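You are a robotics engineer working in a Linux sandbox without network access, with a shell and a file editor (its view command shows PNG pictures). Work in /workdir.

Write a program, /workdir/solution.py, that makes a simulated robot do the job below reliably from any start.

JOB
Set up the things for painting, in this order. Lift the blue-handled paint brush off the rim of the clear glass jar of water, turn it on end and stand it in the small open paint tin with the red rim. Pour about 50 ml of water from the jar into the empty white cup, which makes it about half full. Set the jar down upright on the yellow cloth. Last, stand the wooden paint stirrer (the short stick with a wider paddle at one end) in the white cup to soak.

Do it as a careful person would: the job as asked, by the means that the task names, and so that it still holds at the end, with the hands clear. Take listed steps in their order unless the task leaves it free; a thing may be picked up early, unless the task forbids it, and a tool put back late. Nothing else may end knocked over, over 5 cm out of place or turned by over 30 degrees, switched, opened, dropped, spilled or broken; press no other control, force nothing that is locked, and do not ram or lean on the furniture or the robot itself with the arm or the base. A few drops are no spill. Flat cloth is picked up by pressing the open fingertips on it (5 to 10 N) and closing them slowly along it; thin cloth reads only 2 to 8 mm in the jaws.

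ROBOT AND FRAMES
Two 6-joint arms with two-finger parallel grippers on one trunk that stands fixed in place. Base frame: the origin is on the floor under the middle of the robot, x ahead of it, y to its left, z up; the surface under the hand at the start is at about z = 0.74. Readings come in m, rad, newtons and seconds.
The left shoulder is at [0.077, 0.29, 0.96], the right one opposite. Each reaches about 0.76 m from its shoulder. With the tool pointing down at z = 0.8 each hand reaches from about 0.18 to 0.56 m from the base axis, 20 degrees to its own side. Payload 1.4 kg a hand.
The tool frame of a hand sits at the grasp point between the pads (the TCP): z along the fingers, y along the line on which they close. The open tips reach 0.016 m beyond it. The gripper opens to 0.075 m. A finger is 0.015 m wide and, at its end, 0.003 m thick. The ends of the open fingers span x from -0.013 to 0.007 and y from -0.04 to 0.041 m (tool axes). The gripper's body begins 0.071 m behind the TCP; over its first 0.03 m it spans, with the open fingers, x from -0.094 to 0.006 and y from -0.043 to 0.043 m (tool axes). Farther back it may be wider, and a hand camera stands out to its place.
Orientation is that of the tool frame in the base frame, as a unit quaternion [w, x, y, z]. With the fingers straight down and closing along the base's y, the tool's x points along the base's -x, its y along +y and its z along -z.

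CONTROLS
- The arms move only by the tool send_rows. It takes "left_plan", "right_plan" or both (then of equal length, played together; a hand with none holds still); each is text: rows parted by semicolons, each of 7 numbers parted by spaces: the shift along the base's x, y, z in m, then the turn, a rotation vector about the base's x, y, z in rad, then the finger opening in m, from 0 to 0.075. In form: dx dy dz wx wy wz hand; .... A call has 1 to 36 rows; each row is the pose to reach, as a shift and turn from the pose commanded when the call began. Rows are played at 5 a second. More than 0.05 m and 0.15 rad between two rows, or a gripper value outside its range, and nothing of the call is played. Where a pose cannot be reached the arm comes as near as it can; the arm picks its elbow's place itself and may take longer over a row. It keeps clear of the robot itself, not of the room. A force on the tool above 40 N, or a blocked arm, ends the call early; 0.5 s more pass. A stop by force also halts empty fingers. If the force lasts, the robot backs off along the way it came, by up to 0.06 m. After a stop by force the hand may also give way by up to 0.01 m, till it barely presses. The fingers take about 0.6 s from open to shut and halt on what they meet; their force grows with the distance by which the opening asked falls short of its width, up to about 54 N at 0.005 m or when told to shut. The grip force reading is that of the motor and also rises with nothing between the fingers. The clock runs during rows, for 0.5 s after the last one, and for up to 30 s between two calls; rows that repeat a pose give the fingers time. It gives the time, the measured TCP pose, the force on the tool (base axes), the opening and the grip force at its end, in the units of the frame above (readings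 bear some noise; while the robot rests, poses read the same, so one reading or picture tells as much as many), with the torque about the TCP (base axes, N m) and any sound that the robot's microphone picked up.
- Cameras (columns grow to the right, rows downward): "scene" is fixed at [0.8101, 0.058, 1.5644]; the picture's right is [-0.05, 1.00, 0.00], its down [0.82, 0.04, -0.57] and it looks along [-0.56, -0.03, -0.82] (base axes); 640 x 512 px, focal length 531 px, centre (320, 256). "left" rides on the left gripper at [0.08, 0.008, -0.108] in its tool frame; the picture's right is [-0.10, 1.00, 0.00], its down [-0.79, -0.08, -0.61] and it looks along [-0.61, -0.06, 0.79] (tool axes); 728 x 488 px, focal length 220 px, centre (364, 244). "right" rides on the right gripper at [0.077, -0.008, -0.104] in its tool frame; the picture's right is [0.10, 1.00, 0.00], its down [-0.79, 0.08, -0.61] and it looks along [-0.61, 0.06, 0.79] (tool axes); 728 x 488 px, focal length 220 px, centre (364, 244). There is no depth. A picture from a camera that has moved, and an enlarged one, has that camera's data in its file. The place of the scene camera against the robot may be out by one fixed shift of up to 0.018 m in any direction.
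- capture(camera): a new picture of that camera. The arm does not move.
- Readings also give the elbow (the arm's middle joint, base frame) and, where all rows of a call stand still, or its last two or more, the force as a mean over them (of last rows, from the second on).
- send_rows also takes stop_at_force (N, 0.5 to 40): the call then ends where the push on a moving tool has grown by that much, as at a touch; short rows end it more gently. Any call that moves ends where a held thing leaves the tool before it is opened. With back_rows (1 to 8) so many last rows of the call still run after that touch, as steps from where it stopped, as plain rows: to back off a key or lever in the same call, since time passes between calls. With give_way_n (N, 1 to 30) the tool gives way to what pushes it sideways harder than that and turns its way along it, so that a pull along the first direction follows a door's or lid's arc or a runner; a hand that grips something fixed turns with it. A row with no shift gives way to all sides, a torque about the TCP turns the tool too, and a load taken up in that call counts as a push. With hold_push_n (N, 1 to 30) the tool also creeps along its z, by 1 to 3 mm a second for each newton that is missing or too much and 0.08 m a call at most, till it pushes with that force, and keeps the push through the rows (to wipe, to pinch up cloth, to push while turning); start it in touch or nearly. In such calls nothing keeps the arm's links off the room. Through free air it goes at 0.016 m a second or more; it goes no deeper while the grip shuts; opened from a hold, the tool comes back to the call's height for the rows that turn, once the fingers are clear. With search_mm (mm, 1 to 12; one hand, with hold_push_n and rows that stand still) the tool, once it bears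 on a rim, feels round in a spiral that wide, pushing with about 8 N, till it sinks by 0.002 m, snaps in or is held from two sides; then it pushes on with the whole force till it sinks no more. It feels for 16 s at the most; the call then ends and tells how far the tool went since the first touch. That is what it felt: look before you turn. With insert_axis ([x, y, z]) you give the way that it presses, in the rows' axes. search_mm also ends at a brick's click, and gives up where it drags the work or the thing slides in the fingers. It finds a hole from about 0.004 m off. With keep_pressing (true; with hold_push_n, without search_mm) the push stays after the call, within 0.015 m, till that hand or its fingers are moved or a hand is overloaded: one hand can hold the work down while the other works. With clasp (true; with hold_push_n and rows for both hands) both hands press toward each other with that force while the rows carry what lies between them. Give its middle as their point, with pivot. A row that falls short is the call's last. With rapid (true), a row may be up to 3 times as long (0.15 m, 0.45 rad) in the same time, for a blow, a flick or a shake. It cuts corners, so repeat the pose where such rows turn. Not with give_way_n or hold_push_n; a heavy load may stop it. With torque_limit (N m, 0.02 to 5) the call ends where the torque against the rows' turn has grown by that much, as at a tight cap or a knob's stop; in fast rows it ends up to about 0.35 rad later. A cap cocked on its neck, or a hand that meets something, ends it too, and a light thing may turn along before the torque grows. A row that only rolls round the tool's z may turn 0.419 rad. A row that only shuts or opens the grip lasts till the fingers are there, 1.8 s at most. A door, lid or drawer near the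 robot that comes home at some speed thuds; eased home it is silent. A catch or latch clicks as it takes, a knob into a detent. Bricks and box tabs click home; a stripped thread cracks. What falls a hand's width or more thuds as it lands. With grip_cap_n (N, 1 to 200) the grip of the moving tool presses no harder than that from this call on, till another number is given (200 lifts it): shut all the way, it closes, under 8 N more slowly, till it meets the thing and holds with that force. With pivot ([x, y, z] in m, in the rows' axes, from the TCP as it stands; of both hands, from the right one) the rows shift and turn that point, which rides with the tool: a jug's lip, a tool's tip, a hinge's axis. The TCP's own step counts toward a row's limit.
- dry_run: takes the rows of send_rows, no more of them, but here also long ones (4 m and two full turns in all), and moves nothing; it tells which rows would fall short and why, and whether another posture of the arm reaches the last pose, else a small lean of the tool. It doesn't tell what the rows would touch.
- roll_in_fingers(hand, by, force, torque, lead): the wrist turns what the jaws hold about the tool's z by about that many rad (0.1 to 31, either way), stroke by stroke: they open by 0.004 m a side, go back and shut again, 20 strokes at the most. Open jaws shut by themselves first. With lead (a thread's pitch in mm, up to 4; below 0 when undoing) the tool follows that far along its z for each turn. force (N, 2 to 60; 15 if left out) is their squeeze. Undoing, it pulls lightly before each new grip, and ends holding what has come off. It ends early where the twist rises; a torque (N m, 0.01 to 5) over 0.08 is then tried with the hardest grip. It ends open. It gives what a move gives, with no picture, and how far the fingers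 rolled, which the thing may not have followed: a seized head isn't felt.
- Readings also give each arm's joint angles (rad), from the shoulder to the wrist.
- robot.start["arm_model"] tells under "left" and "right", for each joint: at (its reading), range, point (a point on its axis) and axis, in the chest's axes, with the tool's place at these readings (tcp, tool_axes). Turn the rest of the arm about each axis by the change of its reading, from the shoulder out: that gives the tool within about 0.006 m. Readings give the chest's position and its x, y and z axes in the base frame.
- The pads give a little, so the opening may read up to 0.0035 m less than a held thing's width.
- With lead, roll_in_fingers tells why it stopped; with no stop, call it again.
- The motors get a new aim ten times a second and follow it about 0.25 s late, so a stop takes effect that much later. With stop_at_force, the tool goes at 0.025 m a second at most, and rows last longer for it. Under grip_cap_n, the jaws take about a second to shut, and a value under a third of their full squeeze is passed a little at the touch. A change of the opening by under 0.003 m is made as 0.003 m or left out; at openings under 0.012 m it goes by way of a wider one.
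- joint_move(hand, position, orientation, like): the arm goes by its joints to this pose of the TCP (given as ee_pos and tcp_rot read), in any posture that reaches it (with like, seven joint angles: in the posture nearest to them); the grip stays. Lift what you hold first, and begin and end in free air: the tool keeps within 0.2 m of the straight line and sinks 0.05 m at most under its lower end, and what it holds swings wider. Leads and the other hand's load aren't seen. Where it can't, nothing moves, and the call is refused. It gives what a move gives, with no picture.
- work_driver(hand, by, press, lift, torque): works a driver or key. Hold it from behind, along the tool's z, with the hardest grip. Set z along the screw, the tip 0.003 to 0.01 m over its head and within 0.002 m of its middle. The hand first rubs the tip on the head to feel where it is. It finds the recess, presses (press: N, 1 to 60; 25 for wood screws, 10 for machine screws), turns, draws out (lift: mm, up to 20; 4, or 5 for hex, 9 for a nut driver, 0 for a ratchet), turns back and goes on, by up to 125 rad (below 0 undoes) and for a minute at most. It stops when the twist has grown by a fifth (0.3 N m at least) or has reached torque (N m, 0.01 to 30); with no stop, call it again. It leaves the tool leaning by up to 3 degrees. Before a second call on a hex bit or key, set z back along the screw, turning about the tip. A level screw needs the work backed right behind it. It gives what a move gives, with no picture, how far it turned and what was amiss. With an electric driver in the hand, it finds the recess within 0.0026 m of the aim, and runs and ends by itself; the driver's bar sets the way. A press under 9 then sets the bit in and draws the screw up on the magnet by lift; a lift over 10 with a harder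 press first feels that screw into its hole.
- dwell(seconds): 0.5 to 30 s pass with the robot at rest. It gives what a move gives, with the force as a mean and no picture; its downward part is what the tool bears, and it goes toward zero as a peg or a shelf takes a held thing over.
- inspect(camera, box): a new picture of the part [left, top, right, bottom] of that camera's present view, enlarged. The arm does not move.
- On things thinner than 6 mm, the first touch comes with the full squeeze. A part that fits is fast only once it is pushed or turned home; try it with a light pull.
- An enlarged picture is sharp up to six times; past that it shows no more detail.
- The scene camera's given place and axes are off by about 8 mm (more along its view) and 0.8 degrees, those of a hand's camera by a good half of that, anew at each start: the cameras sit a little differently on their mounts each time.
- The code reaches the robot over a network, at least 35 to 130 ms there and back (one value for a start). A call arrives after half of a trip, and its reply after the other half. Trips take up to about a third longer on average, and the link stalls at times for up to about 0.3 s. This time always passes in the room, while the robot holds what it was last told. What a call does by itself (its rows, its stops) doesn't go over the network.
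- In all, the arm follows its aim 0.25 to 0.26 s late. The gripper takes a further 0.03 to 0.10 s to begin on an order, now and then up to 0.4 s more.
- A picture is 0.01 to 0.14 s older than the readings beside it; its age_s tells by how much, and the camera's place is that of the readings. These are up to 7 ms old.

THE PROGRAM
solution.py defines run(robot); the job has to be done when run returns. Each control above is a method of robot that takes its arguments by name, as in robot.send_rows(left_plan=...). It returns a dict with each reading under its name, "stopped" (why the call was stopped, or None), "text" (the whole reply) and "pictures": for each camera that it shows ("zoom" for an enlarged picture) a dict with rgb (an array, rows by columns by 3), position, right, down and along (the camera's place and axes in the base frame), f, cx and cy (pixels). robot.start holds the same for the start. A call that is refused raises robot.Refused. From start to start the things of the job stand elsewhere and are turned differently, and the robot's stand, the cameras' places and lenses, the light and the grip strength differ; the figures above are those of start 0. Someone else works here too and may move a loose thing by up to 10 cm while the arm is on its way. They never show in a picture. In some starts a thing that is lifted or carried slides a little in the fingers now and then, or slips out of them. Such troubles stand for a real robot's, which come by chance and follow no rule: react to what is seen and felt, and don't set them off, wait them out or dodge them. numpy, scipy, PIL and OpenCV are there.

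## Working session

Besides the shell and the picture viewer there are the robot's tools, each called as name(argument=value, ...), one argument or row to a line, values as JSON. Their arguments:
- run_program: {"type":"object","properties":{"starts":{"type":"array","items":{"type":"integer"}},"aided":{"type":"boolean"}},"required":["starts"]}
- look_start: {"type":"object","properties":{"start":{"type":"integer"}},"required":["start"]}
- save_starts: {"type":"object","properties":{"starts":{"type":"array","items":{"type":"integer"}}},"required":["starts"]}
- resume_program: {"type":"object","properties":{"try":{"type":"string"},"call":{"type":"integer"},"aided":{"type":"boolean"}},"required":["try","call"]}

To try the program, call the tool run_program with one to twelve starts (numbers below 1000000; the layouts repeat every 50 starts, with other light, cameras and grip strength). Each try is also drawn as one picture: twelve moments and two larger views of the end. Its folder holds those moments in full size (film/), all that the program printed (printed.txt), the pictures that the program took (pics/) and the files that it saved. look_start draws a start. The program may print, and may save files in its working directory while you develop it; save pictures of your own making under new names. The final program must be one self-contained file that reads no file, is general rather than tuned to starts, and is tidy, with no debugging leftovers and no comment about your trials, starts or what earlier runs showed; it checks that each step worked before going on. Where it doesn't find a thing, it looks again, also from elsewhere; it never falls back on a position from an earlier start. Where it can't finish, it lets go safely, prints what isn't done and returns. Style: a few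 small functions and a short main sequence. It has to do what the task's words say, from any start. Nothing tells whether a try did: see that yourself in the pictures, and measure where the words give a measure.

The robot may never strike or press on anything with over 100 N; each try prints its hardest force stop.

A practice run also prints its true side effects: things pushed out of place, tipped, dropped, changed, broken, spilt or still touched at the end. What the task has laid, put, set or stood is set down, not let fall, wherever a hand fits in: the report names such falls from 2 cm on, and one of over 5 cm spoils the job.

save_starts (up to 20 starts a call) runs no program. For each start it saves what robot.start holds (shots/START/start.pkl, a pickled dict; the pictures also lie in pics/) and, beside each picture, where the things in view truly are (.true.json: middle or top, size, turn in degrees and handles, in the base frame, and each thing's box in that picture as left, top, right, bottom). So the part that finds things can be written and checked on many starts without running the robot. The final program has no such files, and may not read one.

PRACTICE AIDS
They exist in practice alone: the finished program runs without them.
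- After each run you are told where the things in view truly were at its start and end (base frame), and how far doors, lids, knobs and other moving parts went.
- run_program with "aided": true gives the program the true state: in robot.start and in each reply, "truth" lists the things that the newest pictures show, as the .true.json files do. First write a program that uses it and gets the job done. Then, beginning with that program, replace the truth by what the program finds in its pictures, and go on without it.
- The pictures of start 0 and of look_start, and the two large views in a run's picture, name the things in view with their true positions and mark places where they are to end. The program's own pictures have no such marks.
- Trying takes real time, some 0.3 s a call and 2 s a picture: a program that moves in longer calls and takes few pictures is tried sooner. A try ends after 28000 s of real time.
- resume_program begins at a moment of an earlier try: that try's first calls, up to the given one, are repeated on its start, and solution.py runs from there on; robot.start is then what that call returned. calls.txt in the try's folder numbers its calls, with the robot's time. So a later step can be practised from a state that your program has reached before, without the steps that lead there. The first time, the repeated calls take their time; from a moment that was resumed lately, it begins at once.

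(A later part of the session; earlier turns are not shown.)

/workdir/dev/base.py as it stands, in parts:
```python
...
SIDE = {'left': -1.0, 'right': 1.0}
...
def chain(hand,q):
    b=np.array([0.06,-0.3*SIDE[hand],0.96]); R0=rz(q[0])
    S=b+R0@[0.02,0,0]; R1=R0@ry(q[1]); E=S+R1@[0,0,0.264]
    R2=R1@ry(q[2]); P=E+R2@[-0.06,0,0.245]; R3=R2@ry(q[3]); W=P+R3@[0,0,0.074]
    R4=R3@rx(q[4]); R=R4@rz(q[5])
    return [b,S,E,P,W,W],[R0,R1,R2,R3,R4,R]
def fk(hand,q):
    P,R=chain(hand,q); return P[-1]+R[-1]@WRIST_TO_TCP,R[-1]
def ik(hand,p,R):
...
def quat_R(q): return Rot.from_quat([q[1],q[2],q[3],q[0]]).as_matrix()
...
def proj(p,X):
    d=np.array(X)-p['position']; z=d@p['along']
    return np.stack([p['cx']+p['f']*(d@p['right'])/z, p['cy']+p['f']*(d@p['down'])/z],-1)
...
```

run_program(
  starts=[0,3,9],
  aided=true,
)

```text
start 0: the program ran to its end; ended at 221 s after 118 calls; force stops 0; side effects: none; picture: runs/004_start0/film.png
truly, at the start (base frame, m): paint brush middle [0.406, 0.071, 0.83], turned -90.0 degrees; paint pot middle [0.415, 0.186, 0.763], turned 24.0 degrees; water jar middle [0.405, 0.07, 0.782], turned -90.0 degrees; mixing cup middle [0.372, -0.047, 0.77], turned 180.0 degrees; yellow duster middle [0.623, 0.106, 0.74], its own corners [[0.523, 0.21, 0.741], [0.517, 0.012, 0.741], [0.716, 0.006, 0.742], [0.722, 0.203, 0.741]], 100% lying open; paint stirrer middle [0.242, -0.168, 0.744], turned -148.0 degrees; model skip middle [0.53, -0.045, 0.763], turned 0.0 degrees; spare wheel middle [0.52, -0.295, 0.751], turned -90.0 degrees; model timber middle [0.585, -0.188, 0.747], turned -85.0 degrees; model timber middle [0.61, -0.125, 0.747], turned -104.0 degrees; model timber middle [0.6, -0.21, 0.747],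 turned -86.0 degrees
truly, at the end (base frame, m): paint brush middle [0.406, 0.071, 0.83], turned -90.0 degrees; paint pot middle [0.415, 0.186, 0.763], turned 24.0 degrees; water jar middle [0.405, 0.07, 0.782], turned -90.0 degrees; mixing cup middle [0.372, -0.047, 0.77], turned 180.0 degrees; yellow duster middle [0.623, 0.106, 0.74], its own corners [[0.523, 0.21, 0.741], [0.517, 0.012, 0.741], [0.716, 0.006, 0.742], [0.722, 0.203, 0.741]], 100% lying open; paint stirrer middle [0.242, -0.168, 0.744], turned -148.0 degrees; near cab door middle [0.225, -0.595, 0.899], turned to 0.0 degrees (shut 0.0, open 80.0); far cab door middle [0.399, -0.595, 0.899], turned to 0.0 degrees (shut 0.0, open 80.0); model truck middle [0.312, -0.807, 0.885], turned -90.0 degrees; stray screw middle [0.48, 0.305, 0.742], turned -35.0 degrees; spare wheel middle [0.52, -0.295, 0.751], turned -90.0 degrees
truly, parts that move: near cab door turns from 0 (shut) to 80 (open) degrees: 0 at the start, 0 to 0 on the way, 0 at the end; charger start button slides from 0 (shut) to 2 (open) mm: -0 at the start, -0 to -0 on the way, -0 at the end; truck front wheels turns from 0 (shut) to 360 (open) degrees: -0 at the start, -0 to -0 on the way, -0 at the end; far cab door turns from 0 (shut) to 80 (open) degrees: 0 at the start, 0 to 0 on the way, 0 at the end
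1.2  2.9] [-0.15 -1.77  1.63 -1.13  0.35  0.15] [-5.1, 0.1, -1.4]
right [ 0.31  0.12  1.91  0.59  0.35 -1.61] [ 1.6  1.9 -3.8] [ 0.39  1.33 -0.78  0.34  0.74  0.85] [6.1, 2.0, 1.7]
right [-0.02 -0.11  2.31  0.33 -0.36 -1.5 ] [0.  0.3 2.3] [ 0.31 -0.24 -0.2   0.41  0.44 -0.16] [4.2, 0.2, -0.3]
right [ 1.05  0.62  1.45  1.4   0.59 -1.17] [-0.6 -0.9  1. ] [-0.1  -1.25  1.3  -1.23 -0.36 -0.6 ] [-2.3, -9.6, -0.9]
right [ 0.12  0.43  1.36  1.3  -0.15 -1.94] [-2.7 -1.9 -7. ] [ 0.17  0.53  0.8  -0.17  0.87  0.38] [2.9, 1.3, -0.5]
right [ 0.64  0.26  1.56  1.37  0.11 -0.38] [5.  4.1 4.7] [ 0.43  1.28 -2.64  1.27  0.73  0.09] [1.8, 0.4, 1.1]
right [ 0.4  -0.04  1.91  1.01 -0.09  0.22] [-1.3 -1.8  1.2] [ 0.13  0.27 -0.68  1.17  0.57 -0.04] [3.0, 1.3, 1.2]
right [ 0.67  0.45  1.43  1.12 -0.04 -1.29] [-1.  -1.   1.6] [-0.36 -0.32  0.08  0.15 -0.66  0.3 ] [-3.7, -2.8, -1.4]
right [ 0.49 -0.02  1.88  0.82 -0.03 -0.74] [ 0.4  3.2 -2.2] [ 0.26  0.92 -0.61  0.48 -0.41 -1.04] [3.4, 2.4, 2.2]
right [ 0.52  0.52  1.6   0.31 -0.48  1.94] [ 0.  -5.6  3.7] [-0.52 -0.76 -0.23  1.71 -0.08 -0.21] [-2.7, -1.6, 0.8]
right [ 0.22  0.5   1.29  1.28  0.08 -0.71] [ 0.2  6.1 -7.5] [ 0.76  0.81  0.53 -0.85  0.11  1.06] [2.7, 1.0, -0.3]
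right [ 0.43  0.    1.96  1.18  0.05 -0.98] [ 0.7 -3.8  4.8] [-0.5  -0.33 -0.67  0.95  0.53  0.05] [4.1, 1.8, 1.7]
right [ 0.68  0.61  1.22  1.27  0.13 -0.63] [-1.8  0.1  2.5] [-0.02 -1.43  1.44 -0.87 -0.58 -0.74] [-4.6, -4.2, -1.0]
right [ 0.78  0.6   1.27  0.82 -0.   -1.12] [ 1.8 -1.5  3.1] [-0.08  0.16 -0.85  0.64  0.65  0.51] [-1.2, -2.0, 0.1]
right [0.69 0.81 0.93 1.23 0.08 0.91] [-2.5  3.4 -1.9] [ 0.46 -0.87  2.04 -1.91 -0.11 -0.44] [-5.6, -4.2, -1.3]
right [ 0.14  0.2   1.7   1.17 -0.02  0.88] [ 2.5 -0.4 -5.4] [ 0.06  1.61 -0.74  0.21  0.4   0.46] [2.1, 0.8, -0.4]
right [ 0.34  0.02  1.97  0.9  -0.29 -0.58] [-0.2 -1.9  1.6] [-0.44  0.53 -0.88  1.29 -0.27  0.09] [3.2, 1.2, 1.5]
right [ 0.75  0.58  1.34  1.05  0.26 -0.1 ] [-1.4  1.2  2.2] [ 0.15 -1.16  1.27 -1.08 -0.62 -1.05] [0.7, -0.9, -0.2]
right [ 0.21  0.61  1.1   1.43 -0.2  -1.21] [ 0.8 -0.6  0. ] [ 0.23 -0.57  0.85 -0.98  0.99  0.72] [-6.0, -0.8, -2.8]
right [ 1.01  0.73  1.14  1.14  0.17 -1.41] [-1.6 -0.4  2.8] [-0.05 -0.21 -0.51  0.93 -0.58  0.18] [-2.8, -6.1, -1.1]
right [ 0.74  0.63  1.35  1.    0.65 -1.24] [  1.6   3.5 -10.9] [ 0.11  2.2  -1.18  0.4  -0.15 -0.47] [3.1, 4.4, 0.8]
right [ 0.81  0.05  2.17  0.97  0.61 -1.67] [ 1.5 -3.2  5.7] [-0.33 -0.88  0.06 -0.06  0.95  0.66] [2.7, 5.8, 0.8]

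start 3: the program ran to its end; ended at 220 s after 119 calls; force stops 0; side effects: none; picture: runs/004_start3/film.png
truly, at the start (base frame, m): paint brush middle [0.406, 0.071, 0.83], turned -90.0 degrees; paint pot middle [0.412, 0.245, 0.763], turned -86.0 degrees; water jar middle [0.405, 0.07, 0.782], turned -90.0 degrees; mixing cup middle [0.401, -0.033, 0.77], turned 71.0 degrees; yellow duster middle [0.623, 0.106, 0.74], its own corners [[0.523, 0.21, 0.741], [0.517, 0.012, 0.741], [0.716, 0.006, 0.742], [0.722, 0.203, 0.741]], 100% lying open; paint stirrer middle [0.278, -0.077, 0.744], turned -8.0 degrees; model skip middle [0.53, -0.045, 0.763], turned 0.0 degrees; spare wheel middle [0.52, -0.295, 0.751], turned -90.0 degrees; model timber middle [0.585, -0.188, 0.747], turned -85.0 degrees; spare floor panel middle [0.545, 0.4, 0.744], turned -90.0 degrees; model timber middle [0.61, -0.125, 0.747], turned -104.0 degrees
truly, at the end (base frame, m): paint brush middle [0.406, 0.071, 0.83], turned -90.0 degrees; paint pot middle [0.412, 0.245, 0.763], turned -86.0 degrees; water jar middle [0.405, 0.07, 0.782], turned -90.0 degrees; mixing cup middle [0.401, -0.033, 0.77], turned 71.0 degrees; yellow duster middle [0.623, 0.106, 0.74], its own corners [[0.523, 0.21, 0.741], [0.517, 0.012, 0.741], [0.716, 0.006, 0.742], [0.722, 0.203, 0.741]], 100% lying open; paint stirrer middle [0.278, -0.077, 0.744], turned -8.0 degrees; near cab door middle [0.225, -0.595, 0.899], turned to 0.0 degrees (shut 0.0, open 80.0); far cab door middle [0.399, -0.595, 0.899], turned to 0.0 degrees (shut 0.0, open 80.0); model truck middle [0.312, -0.807, 0.885], turned -90.0 degrees; stray screw middle [0.48, 0.305, 0.742], turned -35.0 degrees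; spare wheel middle [0.52, -0.295, 0.751], turned -90.0 degrees
truly, parts that move: near cab door turns from 0 (shut) to 80 (open) degrees: 0 at the start, 0 to 0 on the way, 0 at the end; truck front wheels turns from 0 (shut) to 360 (open) degrees: -0 at the start, -0 to -0 on the way, -0 at the end; far cab door turns from 0 (shut) to 80 (open) degrees: 0 at the start, 0 to 0 on the way, 0 at the end; charger start button slides from 0 (shut) to 2 (open) mm: -0 at the start, -0 to -0 on the way, -0 at the end
1  0.7  0.9] [ 0.26 -1.77  2.15 -1.25  0.7   0.15] [-6.3, 1.6, -1.1]
right [ 0.31  0.12  1.91  0.59  0.35 -1.61] [ 1.8  0.6 -3.5] [ 0.11  1.45 -1.18  0.91  0.45  0.73] [3.6, 1.9, 0.0]
right [-0.02 -0.11  2.31  0.33 -0.36 -1.5 ] [0.5 0.7 1.5] [ 0.48 -0.13 -0.09  0.01  0.84  0.13] [4.6, 1.6, 2.3]
right [ 1.05  0.62  1.45  1.4   0.59 -1.17] [-1.6 -1.4  1.4] [-0.16 -1.25  0.95 -0.77 -0.82 -0.71] [-1.2, -4.8, -0.3]
right [ 0.12  0.43  1.36  1.3  -0.15 -1.94] [-1.6  0.  -5.7] [ 0.57  0.53  0.63 -0.4   1.27  1.07] [1.5, -0.6, -0.9]
right [ 0.64  0.26  1.56  1.37  0.11 -0.38] [5.1 1.8 4.6] [ 0.03  0.82 -2.07  0.87  0.5  -0.82] [2.0, 1.9, 0.4]
right [ 0.4  -0.04  1.91  1.01 -0.09  0.22] [-1.9 -1.4  0.5] [ 0.42  0.04 -0.28  0.88  0.86  0.19] [2.5, 1.3, 0.8]
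right [ 0.67  0.45  1.43  1.12 -0.04 -1.29] [-1.1 -1.   2.4] [-0.42 -0.32 -0.27  0.44 -0.95  0.52] [-3.9, -3.6, -1.9]
right [ 0.49 -0.02  1.88  0.82 -0.03 -0.74] [ 1.2  4.3 -3.2] [ 0.6   1.32 -0.84  0.31  0.05 -0.41] [2.9, 2.1, 1.2]
right [ 0.52  0.52  1.6   0.31 -0.48  1.94] [-2.1 -6.4  3. ] [-0.52 -0.93 -0.11  2.11  0.04 -0.66] [-6.3, -3.2, -0.9]
right [ 0.22  0.5   1.29  1.28  0.08 -0.71] [ 0.9  7.1 -2.2] [ 0.76  1.33 -1.53  1.04 -0.29  0.94] [-1.8, -0.4, -0.9]
right [ 0.43  0.    1.96  1.18  0.05 -0.98] [ 1.2 -5.2  0.4] [-0.67 -0.56  0.48 -0.36  0.82 -0.35] [5.1, 1.0, 2.3]
right [ 0.68  0.61  1.22  1.27  0.13 -0.63] [-1.3  0.5  3.4] [-0.02 -0.68  0.13  0.16 -0.75 -0.56] [-4.3, -4.0, -1.8]
right [ 0.78  0.6   1.27  0.82 -0.   -1.12] [2.2 0.1 2.8] [ 0.21  0.16 -0.63  0.07  1.23  0.69] [0.2, -0.6, 0.2]
right [0.69 0.81 0.93 1.23 0.08 0.91] [-3.1  3.2 -2.1] [ 0.46 -1.68  3.53 -3.   -0.28 -0.55] [-7.4, -6.1, -2.4]
right [ 0.14  0.2   1.7   1.17 -0.02  0.88] [ 4.  -0.8 -3.5] [ 0.17  1.38 -1.02  0.21  0.8   0.57] [4.1, 1.5, 2.6]
right [ 0.34  0.02  1.97  0.9  -0.29 -0.58] [-1.4 -2.9 -1.4] [-0.38  0.3  -0.2   0.72  0.3   0.26] [3.2, 0.6, 0.5]
right [ 0.75  0.58  1.34  1.05  0.26 -0.1 ] [-0.2  1.6  2.6] [ 0.04 -0.76  0.53 -0.57 -0.5  -0.88] [-3.9, -4.1, -0.7]
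right [ 0.21  0.61  1.1   1.43 -0.2  -1.21] [-2.7  0.4 -4.6] [ 0.34 -0.57  1.99 -1.49  0.59  0.61] [-0.7, -0.7, -1.4]
right [ 1.01  0.73  1.14  1.14  0.17 -1.41] [-0.1  0.5  7.4] [-0.17 -0.9  -0.34  0.42 -0.58 -0.11] [-1.2, -3.8, -0.6]
right [ 0.74  0.63  1.35  1.    0.65 -1.24] [ 1.8  0.  -9.7] [-0.18  1.22  0.2  -0.57 -0.32 -1.04] [2.5, 3.6, 0.5]
right [ 0.81  0.05  2.17  0.97  0.61 -1.67] [ 0.8 -3.3  7.4] [-0.33 -0.99 -0.22  0.63  0.83  0.66] [2.8, 4.2, -0.2]

start 9: the program ran to its end; ended at 220 s after 119 calls; force stops 0; side effects: none; picture: runs/004_start9/film.png
truly, at the start (base frame, m): paint brush middle [0.406, 0.121, 0.83], turned -90.0 degrees; paint pot middle [0.301, 0.324, 0.763], turned 46.0 degrees; water jar middle [0.405, 0.12, 0.782], turned -90.0 degrees; mixing cup middle [0.412, -0.067, 0.77], turned 156.0 degrees; yellow duster middle [0.623, 0.156, 0.74], its own corners [[0.523, 0.26, 0.741], [0.517, 0.062, 0.741], [0.716, 0.056, 0.742], [0.722, 0.253, 0.741]], 100% lying open; paint stirrer middle [0.292, -0.122, 0.744], turned 87.0 degrees; model skip middle [0.53, 0.005, 0.763], turned 0.0 degrees; spare wheel middle [0.52, -0.245, 0.751], turned -90.0 degrees; model timber middle [0.585, -0.138, 0.747], turned -85.0 degrees; model timber middle [0.61, -0.075, 0.747], turned -104.0 degrees; model timber middle [0.6, -0.16, 0.747], turned -86.0 degrees
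truly, at the end (base frame, m): paint brush middle [0.406, 0.121, 0.83], turned -90.0 degrees; paint pot middle [0.301, 0.324, 0.763], turned 46.0 degrees; water jar middle [0.405, 0.12, 0.782], turned -90.0 degrees; mixing cup middle [0.412, -0.067, 0.77], turned 156.0 degrees; yellow duster middle [0.623, 0.156, 0.74], its own corners [[0.523, 0.26, 0.741], [0.517, 0.062, 0.741], [0.716, 0.056, 0.742], [0.722, 0.253, 0.741]], 100% lying open; paint stirrer middle [0.292, -0.122, 0.744], turned 87.0 degrees; near cab door middle [0.225, -0.545, 0.899], turned to 0.0 degrees (shut 0.0, open 80.0); far cab door middle [0.399, -0.545, 0.899], turned to 0.0 degrees (shut 0.0, open 80.0); model truck middle [0.312, -0.757, 0.885], turned -90.0 degrees; truck front wheels middle [0.312, -0.565, 0.783], turned to -0.0 degrees (shut 0.0, open 360.0); stray screw middle [0.48, 0.355, 0.742], turned -35.0 degrees; green battery middle [0.53, -0.35, 0.75], turned -86.0 degrees; spare wheel middle [0.52, -0.245, 0.751], turned -90.0 degrees
truly, parts that move: truck front wheels turns from 0 (shut) to 360 (open) degrees: -0 at the start, -0 to -0 on the way, -0 at the end; near cab door turns from 0 (shut) to 80 (open) degrees: 0 at the start, 0 to 0 on the way, 0 at the end; far cab door turns from 0 (shut) to 80 (open) degrees: 0 at the start, 0 to 0 on the way, 0 at the end; charger start button slides from 0 (shut) to 2 (open) mm: -0 at the start, -0 to -0 on the way, -0 at the end
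7] [-1.3 -0.4  3.6] [-0.2  -1.48  1.35 -1.08 -0.22 -0.13] [-3.2, 0.9, 0.5]
right [ 0.31  0.12  1.91  0.59  0.35 -1.61] [ 1.1 -2.  -6. ] [-0.18  0.82  0.2  -0.58  0.34  0.27] [3.3, 1.2, 0.7]
right [-0.02 -0.11  2.31  0.33 -0.36 -1.5 ] [-1.1  1.3  1. ] [ 0.71 -0.53  0.31  0.01  0.95  0.01] [3.1, 0.1, 1.2]
right [ 1.05  0.62  1.45  1.4   0.59 -1.17] [0.5 1.1 2.9] [-0.16 -0.96  0.09 -0.54 -0.71 -0.48] [-1.4, -4.0, -1.9]
right [ 0.12  0.43  1.36  1.3  -0.15 -1.94] [-0.2 -2.1 -3.7] [ 0.17  0.3   0.4  -0.29  0.98  0.21] [7.7, 0.2, 1.3]
right [ 0.64  0.26  1.56  1.37  0.11 -0.38] [2.5 3.2 1.3] [ 0.32  0.71 -1.15  0.24  0.21  0.21] [5.2, 3.5, 1.4]
right [ 0.4  -0.04  1.91  1.01 -0.09  0.22] [-1.9 -1.7  1.3] [ 0.3   0.15 -0.56  1.17  0.86 -0.15] [2.7, 2.2, 1.6]
right [ 0.67  0.45  1.43  1.12 -0.04 -1.29] [-1.6 -1.5  2. ] [-0.42 -0.55  0.25  0.15 -0.89  0.52] [-2.8, -2.5, -0.9]
right [ 0.49 -0.02  1.88  0.82 -0.03 -0.74] [ 0.5  3.4 -3.7] [ 0.6   1.15 -0.49  0.31  0.27 -0.41] [2.9, 3.5, 1.7]
right [ 0.52  0.52  1.6   0.31 -0.48  1.94] [ 0.4 -5.1  3.9] [-0.41 -0.76 -0.4   1.82  0.27 -0.26] [-4.1, -2.2, -0.1]
right [ 0.22  0.5   1.29  1.28  0.08 -0.71] [-0.6  6.1 -3. ] [ 0.7   0.41  0.07 -0.28 -0.24  1.17] [-3.5, -0.5, -1.8]
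right [ 0.43  0.    1.96  1.18  0.05 -0.98] [ 2.7 -5.4  1.2] [-0.96  0.53 -0.67  0.55  0.59 -0.58] [4.6, 1.6, 1.1]
right [ 0.68  0.61  1.22  1.27  0.13 -0.63] [0.4 0.1 1.8] [-0.02 -1.2   1.33 -1.16 -0.18 -1.02] [-4.7, -4.1, -1.5]
right [ 0.78  0.6   1.27  0.82 -0.   -1.12] [-1.6  1.   3.4] [ 0.49 -0.02 -0.74  0.75  1.05  1.2 ] [0.8, 0.8, 1.2]
right [0.69 0.81 0.93 1.23 0.08 0.91] [-2.7  3.2 -1. ] [ 0.46 -1.39  2.73 -2.54 -0.39 -0.95] [-4.2, -3.1, -0.3]
right [ 0.14  0.2   1.7   1.17 -0.02  0.88] [ 1.7 -3.3 -4.4] [-0.23  1.21 -0.62  0.44  0.91  0.29] [4.5, 1.1, 0.6]
right [ 0.34  0.02  1.97  0.9  -0.29 -0.58] [ 1.1  0.3 -0.3] [-0.15  1.1  -1.17  1.   -0.27  0.2 ] [3.8, 1.1, 1.2]
right [ 0.75  0.58  1.34  1.05  0.26 -0.1 ] [-0.8  2.5  2.7] [ 0.27 -0.87  0.64 -0.68 -0.5  -0.77] [-6.2, -7.6, -3.8]
right [ 0.21  0.61  1.1   1.43 -0.2  -1.21] [-1.  -2.8  0.7] [ 0.05 -0.97  1.42 -0.98  0.99  0.44] [-6.9, -1.3, -2.7]
right [ 1.01  0.73  1.14  1.14  0.17 -1.41] [0.1 2.9 2.7] [ 0.06  0.47 -1.6   0.82 -0.41  0.46] [0.9, 0.9, 1.8]
right [ 0.74  0.63  1.35  1.    0.65 -1.24] [  0.1   0.  -11.2] [-0.07  1.51  0.03 -0.11 -0.26 -0.47] [3.4, 4.0, -1.0]
right [ 0.81  0.05  2.17  0.97  0.61 -1.67] [ 1.6 -3.1  5.9] [-0.5  -0.88 -0.34  0.46  0.55  0.09] [2.3, 4.3, 1.4]
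```

```bash
cd /workdir; ls runs/004_start0 | head; cat > dev/v1.py <<'E'
from base import *
T,log=pickle.load(open('../runs/004_start0/log.pkl','rb'))
def circ(c,r,z): a=np.linspace(0,6.283,40); return np.c_[c[0]+r*np.cos(a),c[1]+r*np.sin(a),0*a+z]
ims=[]
for h,r,p in [log[i] for i in [1,2,3,4,30,31]]:
    im=p['rgb'][:,:,::-1].copy()
    for n,rr,z in [('paint pot',.027,.785),('mixing cup',.027,.8),('water jar',.032,.825)]:
        cv2.polylines(im,[proj(p,circ(T[n]['centre'],rr,z)).astype(np.int32)],True,(0,255,0))
    cv2.polylines(im,[proj(p,T['yellow duster']['corners']).astype(np.int32)],True,(0,255,0))
    ims.append(im[:380,44:684])
cv2.imwrite('m0.png',np.vstack([np.hstack(ims[:3]),np.hstack(ims[3:])]))
E
cd dev; python3 v1.py
```

```text
calls.txt
film
film.png
log.pkl
pics
printed.txt
solution.py
```

View /workdir/dev/m0.png

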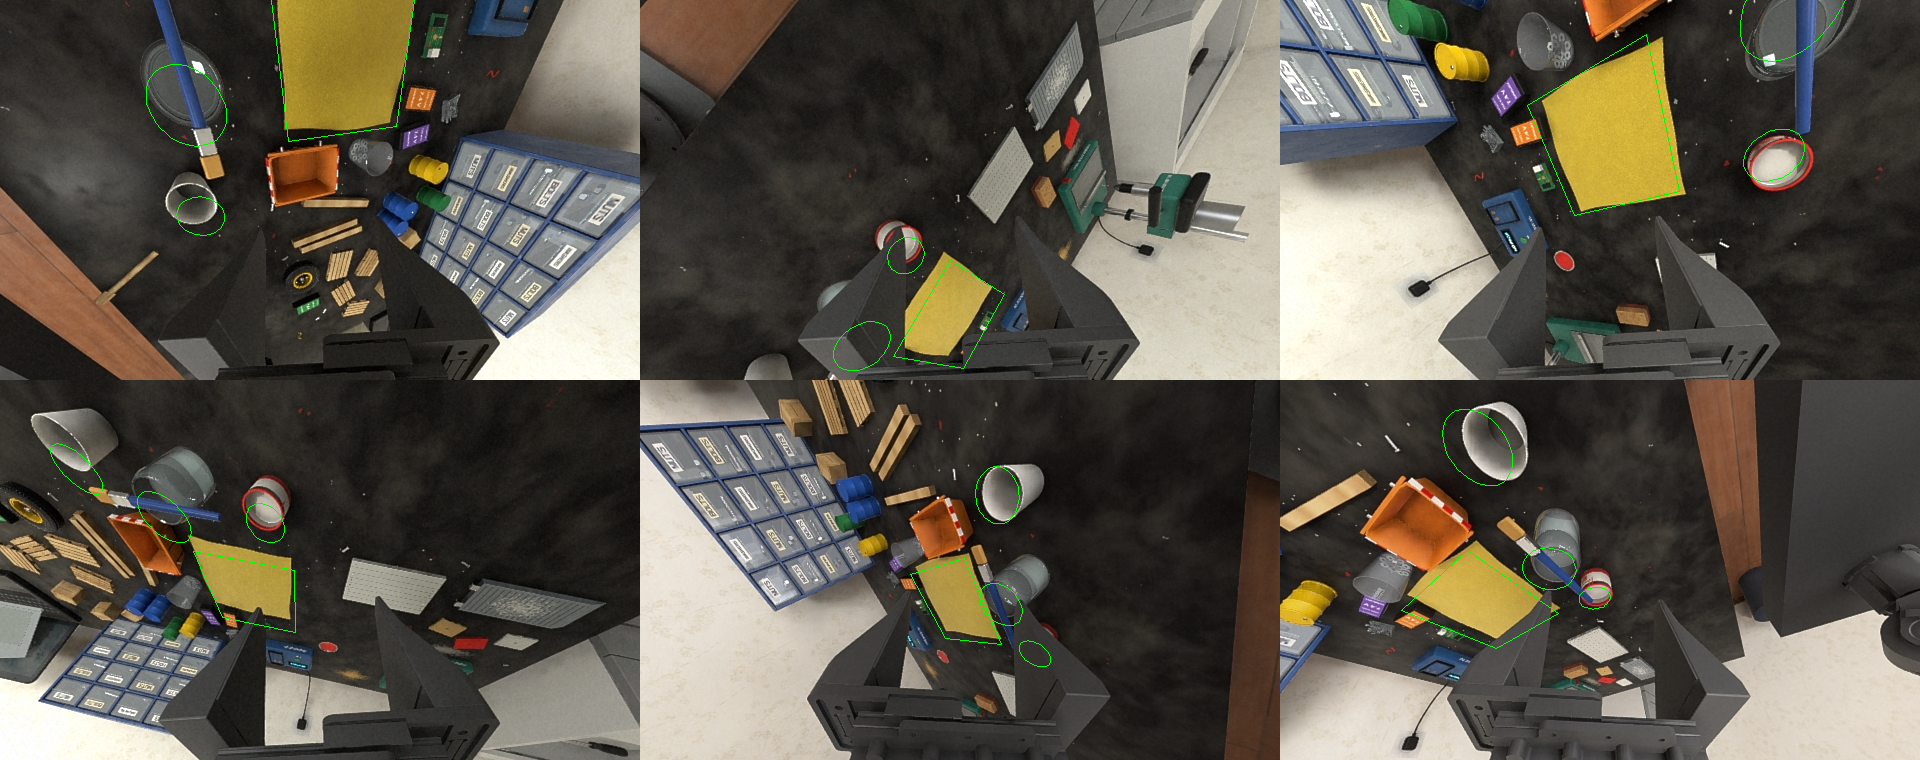

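```bash
cd /workdir/dev; cat > v2.py <<'E'
from base import *
RES=0.0015; X0,Y0,NX,NY=0.15,-0.4,440,640
def ortho(p,z=0.74):
    R=np.array([p['right'],p['down'],p['along']]); K=np.array([[p['f'],0,p['cx']-.5],[0,p['f'],p['cy']-.5],[0,0,1]])
    M=K@R@np.array([[0,RES,X0-p['position'][0]],[RES,0,Y0-p['position'][1]],[0,0,z-p['position'][2]]])
    im=cv2.warpPerspective(p['rgb'],M,(NY,NX),flags=cv2.INTER_LINEAR|cv2.WARP_INVERSE_MAP)
    return im
def hp(im):
    g=np.log(im.astype(np.float32).mean(2)+10)
    d=cv2.GaussianBlur(g,(0,0),1.2)-cv2.GaussianBlur(g,(0,0),8)
    return np.clip(128+d*800,0,255).astype(np.uint8)
rows=[]
for s in [0,9]:
    T,log=pickle.load(open(f'../runs/004_start{s}/log.pkl','rb'))
    rows.append(np.hstack([hp(ortho(log[i][2])) for i in [0,4,30]]))
cv2.imwrite('m0.png',np.vstack(rows))
E
python3 v2.py
```

```text
(no output)
```

View /workdir/dev/m0.png

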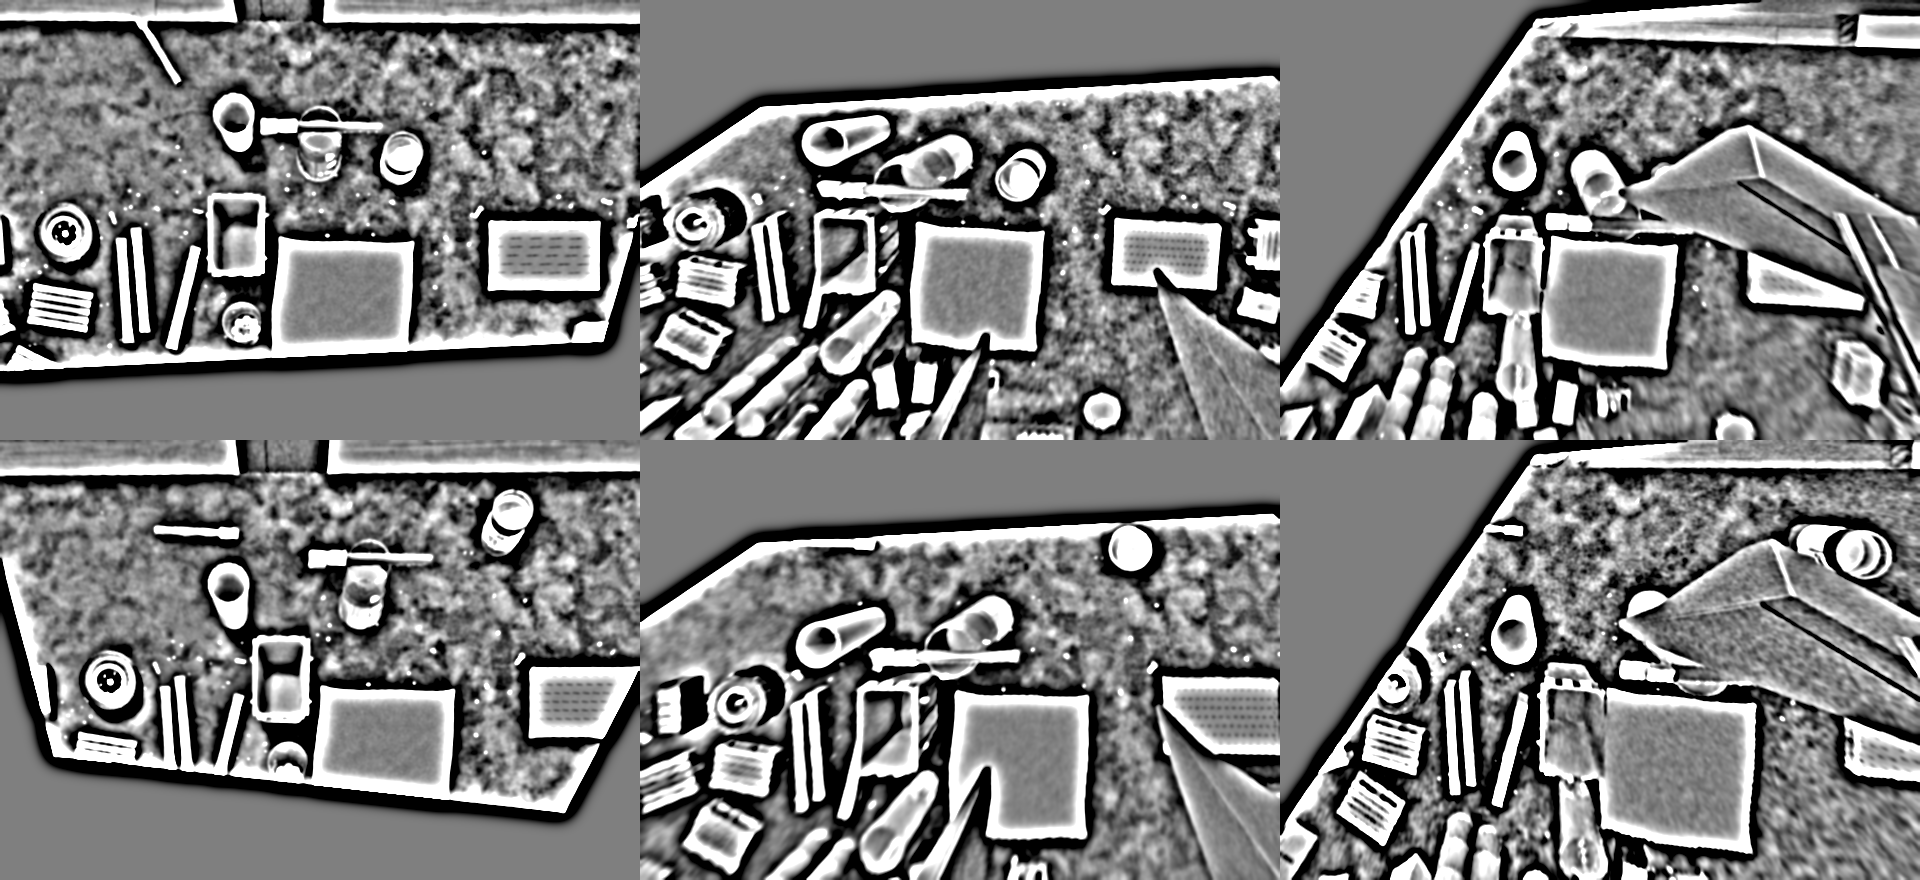

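```bash
cd /workdir/dev; cat > reg.py <<'E'
from base import *
from scipy.optimize import least_squares
TABLE=0.74
RES=0.0015; X0,Y0,NX,NY=0.12,-0.55,520,760
def axes(p): return np.array([p['right'],p['down'],p['along']])
def moved(p,d):
    R=axes(p)@Rot.from_rotvec(d[3:]).as_matrix().T
    return dict(p,position=p['position']+d[:3],right=R[0],down=R[1],along=R[2])
def table_h(p,z=TABLE):
    K=np.array([[p['f'],0,p['cx']-.5],[0,p['f'],p['cy']-.5],[0,0,1]]); c=p['position']
    return K@axes(p)@np.array([[0,RES,X0-c[0]],[RES,0,Y0-c[1]],[0,0,z-c[2]]])
def warp(p,im):
    return cv2.warpPerspective(im,table_h(p),(NY,NX),flags=cv2.INTER_LINEAR|cv2.WARP_INVERSE_MAP)
def blur(a,s): return cv2.GaussianBlur(a,(0,0),s)
def bare(p,hand):
    im=blur(p['rgb'].astype(np.float32),1.0); g=np.log(im.mean(2)+10)
    edge=np.hypot(cv2.Sobel(g,cv2.CV_32F,1,0),cv2.Sobel(g,cv2.CV_32F,0,1))/8
    chroma=(im.max(2)-im.min(2))/(im.mean(2)+25)
    ok=(edge<0.075)&(chroma<0.33)&(im.mean(2)<175)
    ok[[0,-1]]=ok[:,[0,-1]]=False
    if hand: ok[300:,150:580]=False
    return g,cv2.erode(ok.astype(np.uint8),np.ones((3,3),np.uint8)).astype(np.float32)
def texture(p,g,ok):
    xs,ys=X0+RES*np.arange(NX)[:,None]-p['position'][0],Y0+RES*np.arange(NY)[None]-p['position'][1]
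    dz=TABLE-p['position'][2]; a=p['along']
    depth=xs*a[0]+ys*a[1]+dz*a[2]
    m=((warp(p,ok)>0.99)&(depth>0.02)&(np.hypot(xs,ys)<-3.0*dz)).astype(np.float32)
    v=warp(p,g)*m
    d=(blur(v,1.3)/(blur(m,1.3)+1e-4)-blur(v,6)/(blur(m,6)+1e-4))*m
    sd=np.sqrt(blur(d*d,10)/(blur(m,10)+1e-4))
    return np.clip(d/(sd+0.006),-2.5,2.5),m
def matches(tex,m,ref,rm,reach,half=22,stride=22):
    out=[]
    for i in range(half+reach,NX-half-reach,stride):
        for j in range(half+reach,NY-half-reach,stride):
            sl=np.s_[i-half:i+half+1,j-half:j+half+1]
            w=m[sl]*rm[sl]
            if w.mean()<0.4: continue
            win=ref[i-half-reach:i+half+reach+1,j-half-reach:j+half+reach+1]
            c=cv2.matchTemplate(win,tex[sl],cv2.TM_CCORR_NORMED)
            _,best,_,(b,a)=cv2.minMaxLoc(c)
            if best<0.35 or not(0<a<2*reach and 0<b<2*reach): continue
            da=(c[a-1,b]-c[a+1,b])/(2*(c[a-1,b]+c[a+1,b]-2*best)-1e-9); db=(c[a,b-1]-c[a,b+1])/(2*(c[a,b-1]+c[a,b+1]-2*best)-1e-9)
            k=np.arange(-half,half+1); ci=i+(w.sum(1)@k)/w.sum(); cj=j+(w.sum(0)@k)/w.sum()
            out.append((ci,cj,ci+a+da-reach,cj+b+db-reach,best))
    out=np.array(out).reshape(-1,5)
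    w=lambda ij:np.c_[X0+RES*ij[:,0],Y0+RES*ij[:,1],np.full(len(ij),TABLE)]
    return w(out[:,:2]),w(out[:,2:4]),out[:,4]
def ray(p,uv):
    uv=np.asarray(uv,float); return np.stack([(uv[...,0]-p['cx'])/p['f'],(uv[...,1]-p['cy'])/p['f'],np.ones(uv.shape[:-1])],-1)@axes(p)
def ground(p,uv,z=TABLE):
    d=ray(p,uv); return p['position']+d*((z-p['position'][2])/d[...,2])[...,None]
def register(p0,ref,start=None,verbose=False):
    g,ok=bare(p0,True); d=np.zeros(6) if start is None else start
    sig=np.array([0.012]*3+[0.06]*3)
    for reach,tols in ((28,(0.02,0.008,0.004)),(10,(0.004,0.002)),(4,(0.001,))):
        p=moved(p0,d); seen,true,sc=matches(*texture(p,g,ok),*ref,reach)
        if len(sc)<6: return None
        uv=proj(p,seen); w=(sc-0.25)[:,None]
        res=lambda d:(ground(moved(p0,d),uv)-true)[:,:2]
        for tol in tols:
            for it in range(4):
                e=res(d); J=np.stack([(res(d+1e-5*k)-e)/1e-5 for k in np.eye(6)],-1)
                ww=w/tol/np.sqrt(1+(e**2).sum(1,keepdims=True)/tol**2)**2
                A=(J*ww[...,None]).reshape(-1,6); H=A.T@A+np.diag(sig**-2.)
                d=d-np.linalg.solve(H,A.T@(e*ww).ravel()+d/sig**2)
        e=np.linalg.norm(res(d),axis=1); good=e<0.002
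        if verbose: print(reach,len(sc),good.sum(),np.median(e),d)
    return d,uv[good],true[good],np.median(e[good]) if good.any() else 1,np.sqrt(np.diag(np.linalg.inv(H)))
if __name__=='__main__':
    np.set_printoptions(precision=1,suppress=True,linewidth=160)
    for s in [0,3,9]:
        T,log=pickle.load(open(f'../runs/004_start{s}/log.pkl','rb'))
        sp=log[0][2]; ref=texture(sp,*bare(sp,False)); out=[]
        for i,(h,r,p) in enumerate(log[1:]):
            t=time.time(); o=register(p,ref)
            if s==0 and i%3==0: print(h,None if o is None else (o[0][:3]*1000,np.degrees(o[0][3:]),len(o[1]),'%.2f'%(o[3]*1000),o[4][:3]*1000),'%.2f'%(time.time()-t))
            out.append((h,r,{k:v for k,v in p.items() if k!='rgb'},o))
        print(s,[0 if o[3] is None else len(o[3][1]) for o in out])
        pickle.dump(out,open(f'reg{s}.pkl','wb'))
E
python3 reg.py
```

```text
left (array([-7.2, -5.3, -3.3]), array([-1.2,  0.7,  2.5]), 22, '0.81', array([8.7, 5.5, 3.3])) 0.39
left (array([-23.6,   9.2,   3.4]), array([-0.1, -3.4,  2.6]), 121, '0.60', array([1.1, 0.9, 1. ])) 0.45
left (array([-36.1,  12.7,   3.8]), array([-4.8, -2.4,  2. ]), 117, '0.53', array([1.5, 1.1, 1.4])) 0.52
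left (array([-28.3,  12.5,   1. ]), array([-0.5, -4.1,  2.9]), 145, '0.52', array([0.9, 0.4, 0.5])) 0.52
left (array([-27.8,   0.1,   2.3]), array([-2.6, -2.4,  2.7]), 92, '0.88', array([2.5, 1. , 1.3])) 0.52
left (array([-6.4, -1.3,  2.7]), array([-2. ,  2.3,  2.1]), 21, '0.97', array([9.6, 7.4, 6.3])) 0.43
left (array([-22.1,  12.1,  10. ]), array([-1.9, -2.8,  2.5]), 85, '0.69', array([3.4, 2. , 1.2])) 0.46
left (array([-18. ,   5.1,  14.9]), array([ 0.4, -1.6,  2. ]), 64, '0.68', array([3.9, 3.7, 1.6])) 0.42
left (array([-22.1,  -1.2,   3.6]), array([-1.2, -3.2,  2.6]), 111, '0.57', array([1.5, 0.7, 0.8])) 0.44
left (array([-24. ,  14.1,   9.5]), array([-0.8, -3.9,  2.6]), 112, '0.51', array([1.8, 1.6, 0.8])) 0.45
right (array([-19.6,  -1.3,  13.8]), array([-0.9, -2.8,  1.8]), 123, '0.49', array([1.1, 0.6, 1.3])) 0.49
right (array([-28.3,   4.8,  14.7]), array([-1.6, -1.2,  1.1]), 72, '0.82', array([3.3, 1.9, 2. ])) 0.45
right (array([ -4.1, -10.3,   7.8]), array([-1.4,  1.9,  1.2]), 20, '1.25', array([6.8, 3.8, 7.9])) 0.34
right (array([-1. , -6. ,  7.5]), array([1. , 0.8, 2. ]), 15, '0.67', array([10.1,  8.2,  8.3])) 0.31
right (array([-19.7,  -5.2,  17.5]), array([-1.2, -2.1,  1.6]), 72, '0.73', array([1.6, 1.2, 3.3])) 0.46
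right (array([-7.8, -2.1, 23.5]), array([-0.8, -1. ,  2.3]), 50, '0.87', array([7.4, 3.8, 2.4])) 0.40
right (array([-29.4,   5.7,  13.2]), array([-1.3, -1.8,  2.2]), 97, '0.55', array([0.7, 1.1, 0.5])) 0.41
right (array([-21.2,   0.8,  18.9]), array([-1.2, -1.7,  1.9]), 75, '0.38', array([2.5, 0.6, 1.5])) 0.40
right (array([-14.9,  15. ,  25.3]), array([-1.4, -0.5,  1.8]), 81, '0.55', array([3. , 1.9, 1.6])) 0.39
0 [22, 115, 112, 121, 77, 28, 117, 45, 136, 145, 36, 25, 92, 59, 85, 21, 76, 124, 85, 69, 53, 64, 68, 56, 111, 106, 92, 112, 94, 52, 123, 58, 79, 72, 83, 51, 20, 159, 94, 15, 186, 97, 72, 98, 73, 50, 30, 112, 97, 65, 56, 75, 40, 121, 81, 128]
3 [16, 6, 0, 50, 7, 19, 0, 0, 33, 10, 0, 24, 29, 5, 4, 18, 6, 9, 43, 21, 11, 8, 0, 18, 0, 10, 11, 35, 69, 83, 91, 81, 82, 134, 133, 49, 73, 143, 124, 82, 168, 125, 93, 116, 111, 91, 67, 107, 109, 100, 96, 86, 89, 124, 76, 117]
9 [40, 107, 102, 136, 74, 79, 140, 130, 124, 111, 78, 73, 137, 68, 66, 76, 123, 134, 84, 81, 100, 44, 74, 61, 97, 91, 87, 83, 37, 35, 94, 42, 51, 96, 90, 27, 54, 94, 62, 62, 158, 52, 57, 110, 80, 87, 34, 82, 107, 66, 87, 53, 50, 121, 46, 69]
```

```bash
cd /workdir/dev; cat > v3.py <<'E'
from reg import *
T,log=pickle.load(open(f'../runs/004_start3/log.pkl','rb'))
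ims=[]
for i in [0,2,7]:
    p=log[i][2]; g,ok=bare(p,i>0); t,m=texture(p,g,ok)
    a=cv2.resize(p['rgb'][:,:,::-1],(640,440)); b=cv2.resize(np.repeat((128+50*t).astype(np.uint8)[...,None],3,2),(640,440))
    ims.append(np.vstack([a,b]))
cv2.imwrite('m0.png',np.hstack(ims))
E
python3 v3.py
cat > fit1.py <<'E'
from reg import *
np.set_printoptions(precision=2,suppress=True,linewidth=180)
def grav(hand,q):
    P,R=chain(hand,q)
    ax=[R[0][:,2],R[1][:,1],R[2][:,1],R[3][:,1],R[4][:,0],R[5][:,2]]
    com=[P[1],(P[1]+P[2])/2,(P[2]+P[3])/2,(P[3]+P[4])/2,P[4]+R[4]@[0,0,0.02],P[5]+R[5]@[0,0,0.07]]
    m=[0,1.4,1.0,0.45,0.37,0.6]
    return np.array([sum(np.cross(com[k]-P[j],[0,0,-9.81*m[k]])@ax[j] for k in range(j,6)) for j in range(6)])
def cam(hand,q,p,x,prevq,mode):
    t0,R0=fk(hand,q)
    dq=x[:6]
    if mode>=1: dq=dq+x[12:18]*grav(hand,q)
    if mode>=2: dq=dq+x[18:24]*np.sign(q-prevq)
    if mode>=3: dq=dq+x[24:30]*(q-np.array([0,.5,1.5,1,0,0]))
    t,R=fk(hand,q+dq)
    c=R0.T@(p['position']-t0)+x[6:9]; A=axes(p)@R0@Rot.from_rotvec(x[9:12]).as_matrix().T@R.T
    return dict(p,position=t+R@c,right=A[0],down=A[1],along=A[2])
for s in [0,9]:
    out=pickle.load(open(f'reg{s}.pkl','rb'))
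    for hand in SIDE:
        D=[];prev=np.zeros(6)
        for h,r,p,o in out:
            if h!=hand: continue
            q=ik(h,np.array(r[h+'_ee_pos']),quat_R(r[h+'_tcp_rot']))
            if o is not None and len(o[1])>=45: D.append((q,p,o[1][::3],o[2][::3],prev))
            prev=q
        for mode in range(4):
            sig=np.array([.05]*6+[.004]*3+[.008]*3+[.03]*6+[.01]*6+[.03]*6+[.02,.02,.01,.015,.015,.02,.015])
            def res(x):
                e=[]
                for q,p,uv,X,pq in D:
                    Xw=(X-[.45,.05,.74])@Rot.from_rotvec(x[33:36]).as_matrix().T*(1+x[36])+[.45,.05,.74]+x[30:33]
                    e.append((proj(cam(hand,q,p,x,pq,mode),Xw)-uv).ravel())
                return np.r_[np.concatenate(e),x/sig]
            x=least_squares(res,np.zeros(37),x_scale=sig).x
            print(s,hand,mode,'rms px %.2f'%np.sqrt(np.mean(res(x)[:-37]**2)),'off',np.degrees(x[:6]),'mount',x[6:9]*1e3,np.degrees(x[9:12]))
            if mode>0: print('     comp',np.degrees(x[12:18]),'back',np.degrees(x[18:24]),'gain',x[24:30]*100,'W',x[30:33]*1e3,np.degrees(x[33:36]),x[36:]*100)
E
python3 fit1.py
```

```text
0 left 0 rms px 0.79 off [-0.37  1.26 -0.29 -3.78  0.07 -3.03] mount [ 2.67  0.37 -4.13] [-0.22  0.02 -0.11]
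0 left 1 rms px 0.78 off [-0.4   1.69 -1.26 -3.84  0.05 -3.06] mount [ 2.47  0.34 -2.11] [-0.23  0.06 -0.1 ]
     comp [ 0.   -0.01  0.18 -0.05  0.75 -0.  ] back [-0.  0.  0. -0.  0.  0.] gain [ 0.  0. -0. -0. -0. -0.] W [ 25.02 -13.59 -11.8 ] [-0.11  1.34  0.01] [-1.21]
0 left 2 rms px 0.62 off [-0.4   0.99 -1.26 -3.88  0.03 -3.11] mount [ 2.39  0.38 -0.99] [-0.21  0.02 -0.1 ]
     comp [-0.    0.04  0.23  0.08  0.79 -0.  ] back [-0.13 -0.06  0.02  0.02 -0.07  0.  ] gain [ 0. -0. -0.  0. -0.  0.] W [ 24.36 -13.59 -11.17] [-0.11  1.25  0.02] [-1.46]
0 left 3 rms px 0.61 off [-0.38  1.54 -1.6  -3.08  0.05 -3.08] mount [ 1.54  0.3  -0.88] [-0.22  0.04 -0.11]
     comp [ 0.   -0.09  0.29 -0.37  1.53  0.  ] back [-0.13 -0.03  0.04  0.03 -0.07 -0.01] gain [ 0.04  1.39 -0.7  -1.3   0.5   0.02] W [ 22.12 -12.09  -5.94] [-0.1   1.32  0.01] [-2.03]
0 right 0 rms px 0.97 off [ 0.61  0.5  -0.85 -0.16  1.67 -2.18] mount [  8.64  -3.33 -17.86] [ 0.18 -0.35 -0.  ]
0 right 1 rms px 0.80 off [ 0.53  0.8  -1.52 -0.57  1.55 -2.26] mount [  6.57  -3.88 -11.67] [ 0.11 -0.11 -0.04]
     comp [ 0.    0.01  0.19  0.65  1.75 -0.  ] back [ 0. -0.  0.  0.  0. -0.] gain [-0.  0. -0. -0. -0. -0.] W [ 13.71 -10.32  -6.71] [-0.31  0.81  0.42] [-1.96]
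0 right 2 rms px 0.62 off [ 0.56  0.15 -0.89 -0.7   1.57 -2.24] mount [  6.38  -3.47 -12.43] [ 0.17 -0.13 -0.  ]
     comp [-0.    0.06  0.11  0.63  1.26 -0.  ] back [-0.1  -0.09  0.01  0.01 -0.06 -0.04] gain [ 0.  0. -0.  0.  0.  0.] W [ 13.78 -10.24  -4.63] [-0.27  0.63  0.42] [-2.08]
0 right 3 rms px 0.61 off [ 0.52 -1.42  0.14 -0.46  1.56 -2.25] mount [  6.16  -3.43 -12.17] [ 0.18 -0.11  0.  ]
     comp [ 0.    0.22 -0.12  0.71  0.7   0.  ] back [-0.1  -0.08  0.02  0.01 -0.06 -0.03] gain [ 0.14 -2.09 -0.11 -0.25 -0.48 -0.03] W [ 13.02 -10.77  -3.54] [-0.29  0.65  0.42] [-2.2]
9 left 0 rms px 0.89 off [ 1.04  0.2  -0.1   2.02  1.86  1.31] mount [ 1.48  0.11 -1.13] [ 0.04 -0.28  0.02]
9 left 1 rms px 0.86 off [ 1.12  0.39 -0.57  1.83  1.9   1.43] mount [ 1.11 -0.09  2.96] [ 0.03 -0.26  0.01]
     comp [-0.    0.01  0.09  0.41  0.86  0.  ] back [-0.  0.  0. -0. -0.  0.] gain [-0. -0. -0.  0.  0.  0.] W [ -7.05 -16.74  -0.38] [-0.49  0.22  0.3 ] [-0.86]
9 left 2 rms px 0.74 off [ 1.13  0.54 -0.87  1.88  1.89  1.33] mount [ 1.04 -0.21  4.  ] [ 0.   -0.26  0.05]
     comp [0.   0.02 0.11 0.47 0.76 0.  ] back [-0.13 -0.05 -0.02 -0.02 -0.06 -0.02] gain [-0.  0.  0.  0. -0.  0.] W [ -6.46 -17.3   -1.07] [-0.47  0.19  0.3 ] [-0.97]
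9 left 3 rms px 0.71 off [ 1.13  2.71 -0.62 -0.59  1.93  1.34] mount [ 1.25 -0.19  3.02] [ 0.01 -0.26  0.06]
     comp [-0.   -0.18  0.4   1.13  3.34 -0.  ] back [-0.13 -0.05 -0.04 -0.03 -0.05 -0.04] gain [-0.05  2.55  0.4   2.38  2.28  0.11] W [ -5.41 -18.2  -10.93] [-0.52  0.12  0.3 ] [-0.71]
9 right 0 rms px 1.13 off [ 0.92  0.58 -0.01  3.49  1.04 -0.11] mount [-3.73 -0.88 -1.28] [-0.47  0.07  0.05]
9 right 1 rms px 1.03 off [ 0.81  1.92 -0.5   3.32  0.92 -0.19] mount [-4.71 -1.04  5.74] [-0.48  0.26 -0.01]
     comp [-0.   -0.04 -0.01  0.83  2.23  0.  ] back [ 0. -0.  0. -0. -0. -0.] gain [ 0.  0.  0.  0.  0. -0.] W [-18.64 -15.24 -10.14] [-0.58  1.38 -0.16] [-0.27]
9 right 2 rms px 0.77 off [ 0.77  0.74  0.32  3.29  0.94 -0.28] mount [-5.57 -0.33  5.05] [-0.34  0.37  0.03]
     comp [-0.    0.03 -0.13  0.84  1.49  0.  ] back [-0.14 -0.04  0.01 -0.05 -0.06 -0.08] gain [ 0. -0. -0.  0.  0. -0.] W [-17.63 -15.15  -6.27] [-0.55  0.93 -0.14] [-0.29]
9 right 3 rms px 0.74 off [ 0.57  1.72  0.15  2.66  0.92 -0.38] mount [-5.67 -0.37  5.37] [-0.34  0.4   0.04]
     comp [-0.   -0.1   0.05  0.99  3.57 -0.  ] back [-0.17 -0.04 -0.   -0.04 -0.07 -0.07] gain [0.44 1.79 0.09 0.46 1.61 0.01] W [-18.23 -15.66  -9.36] [-0.58  0.97 -0.11] [-0.18]
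```

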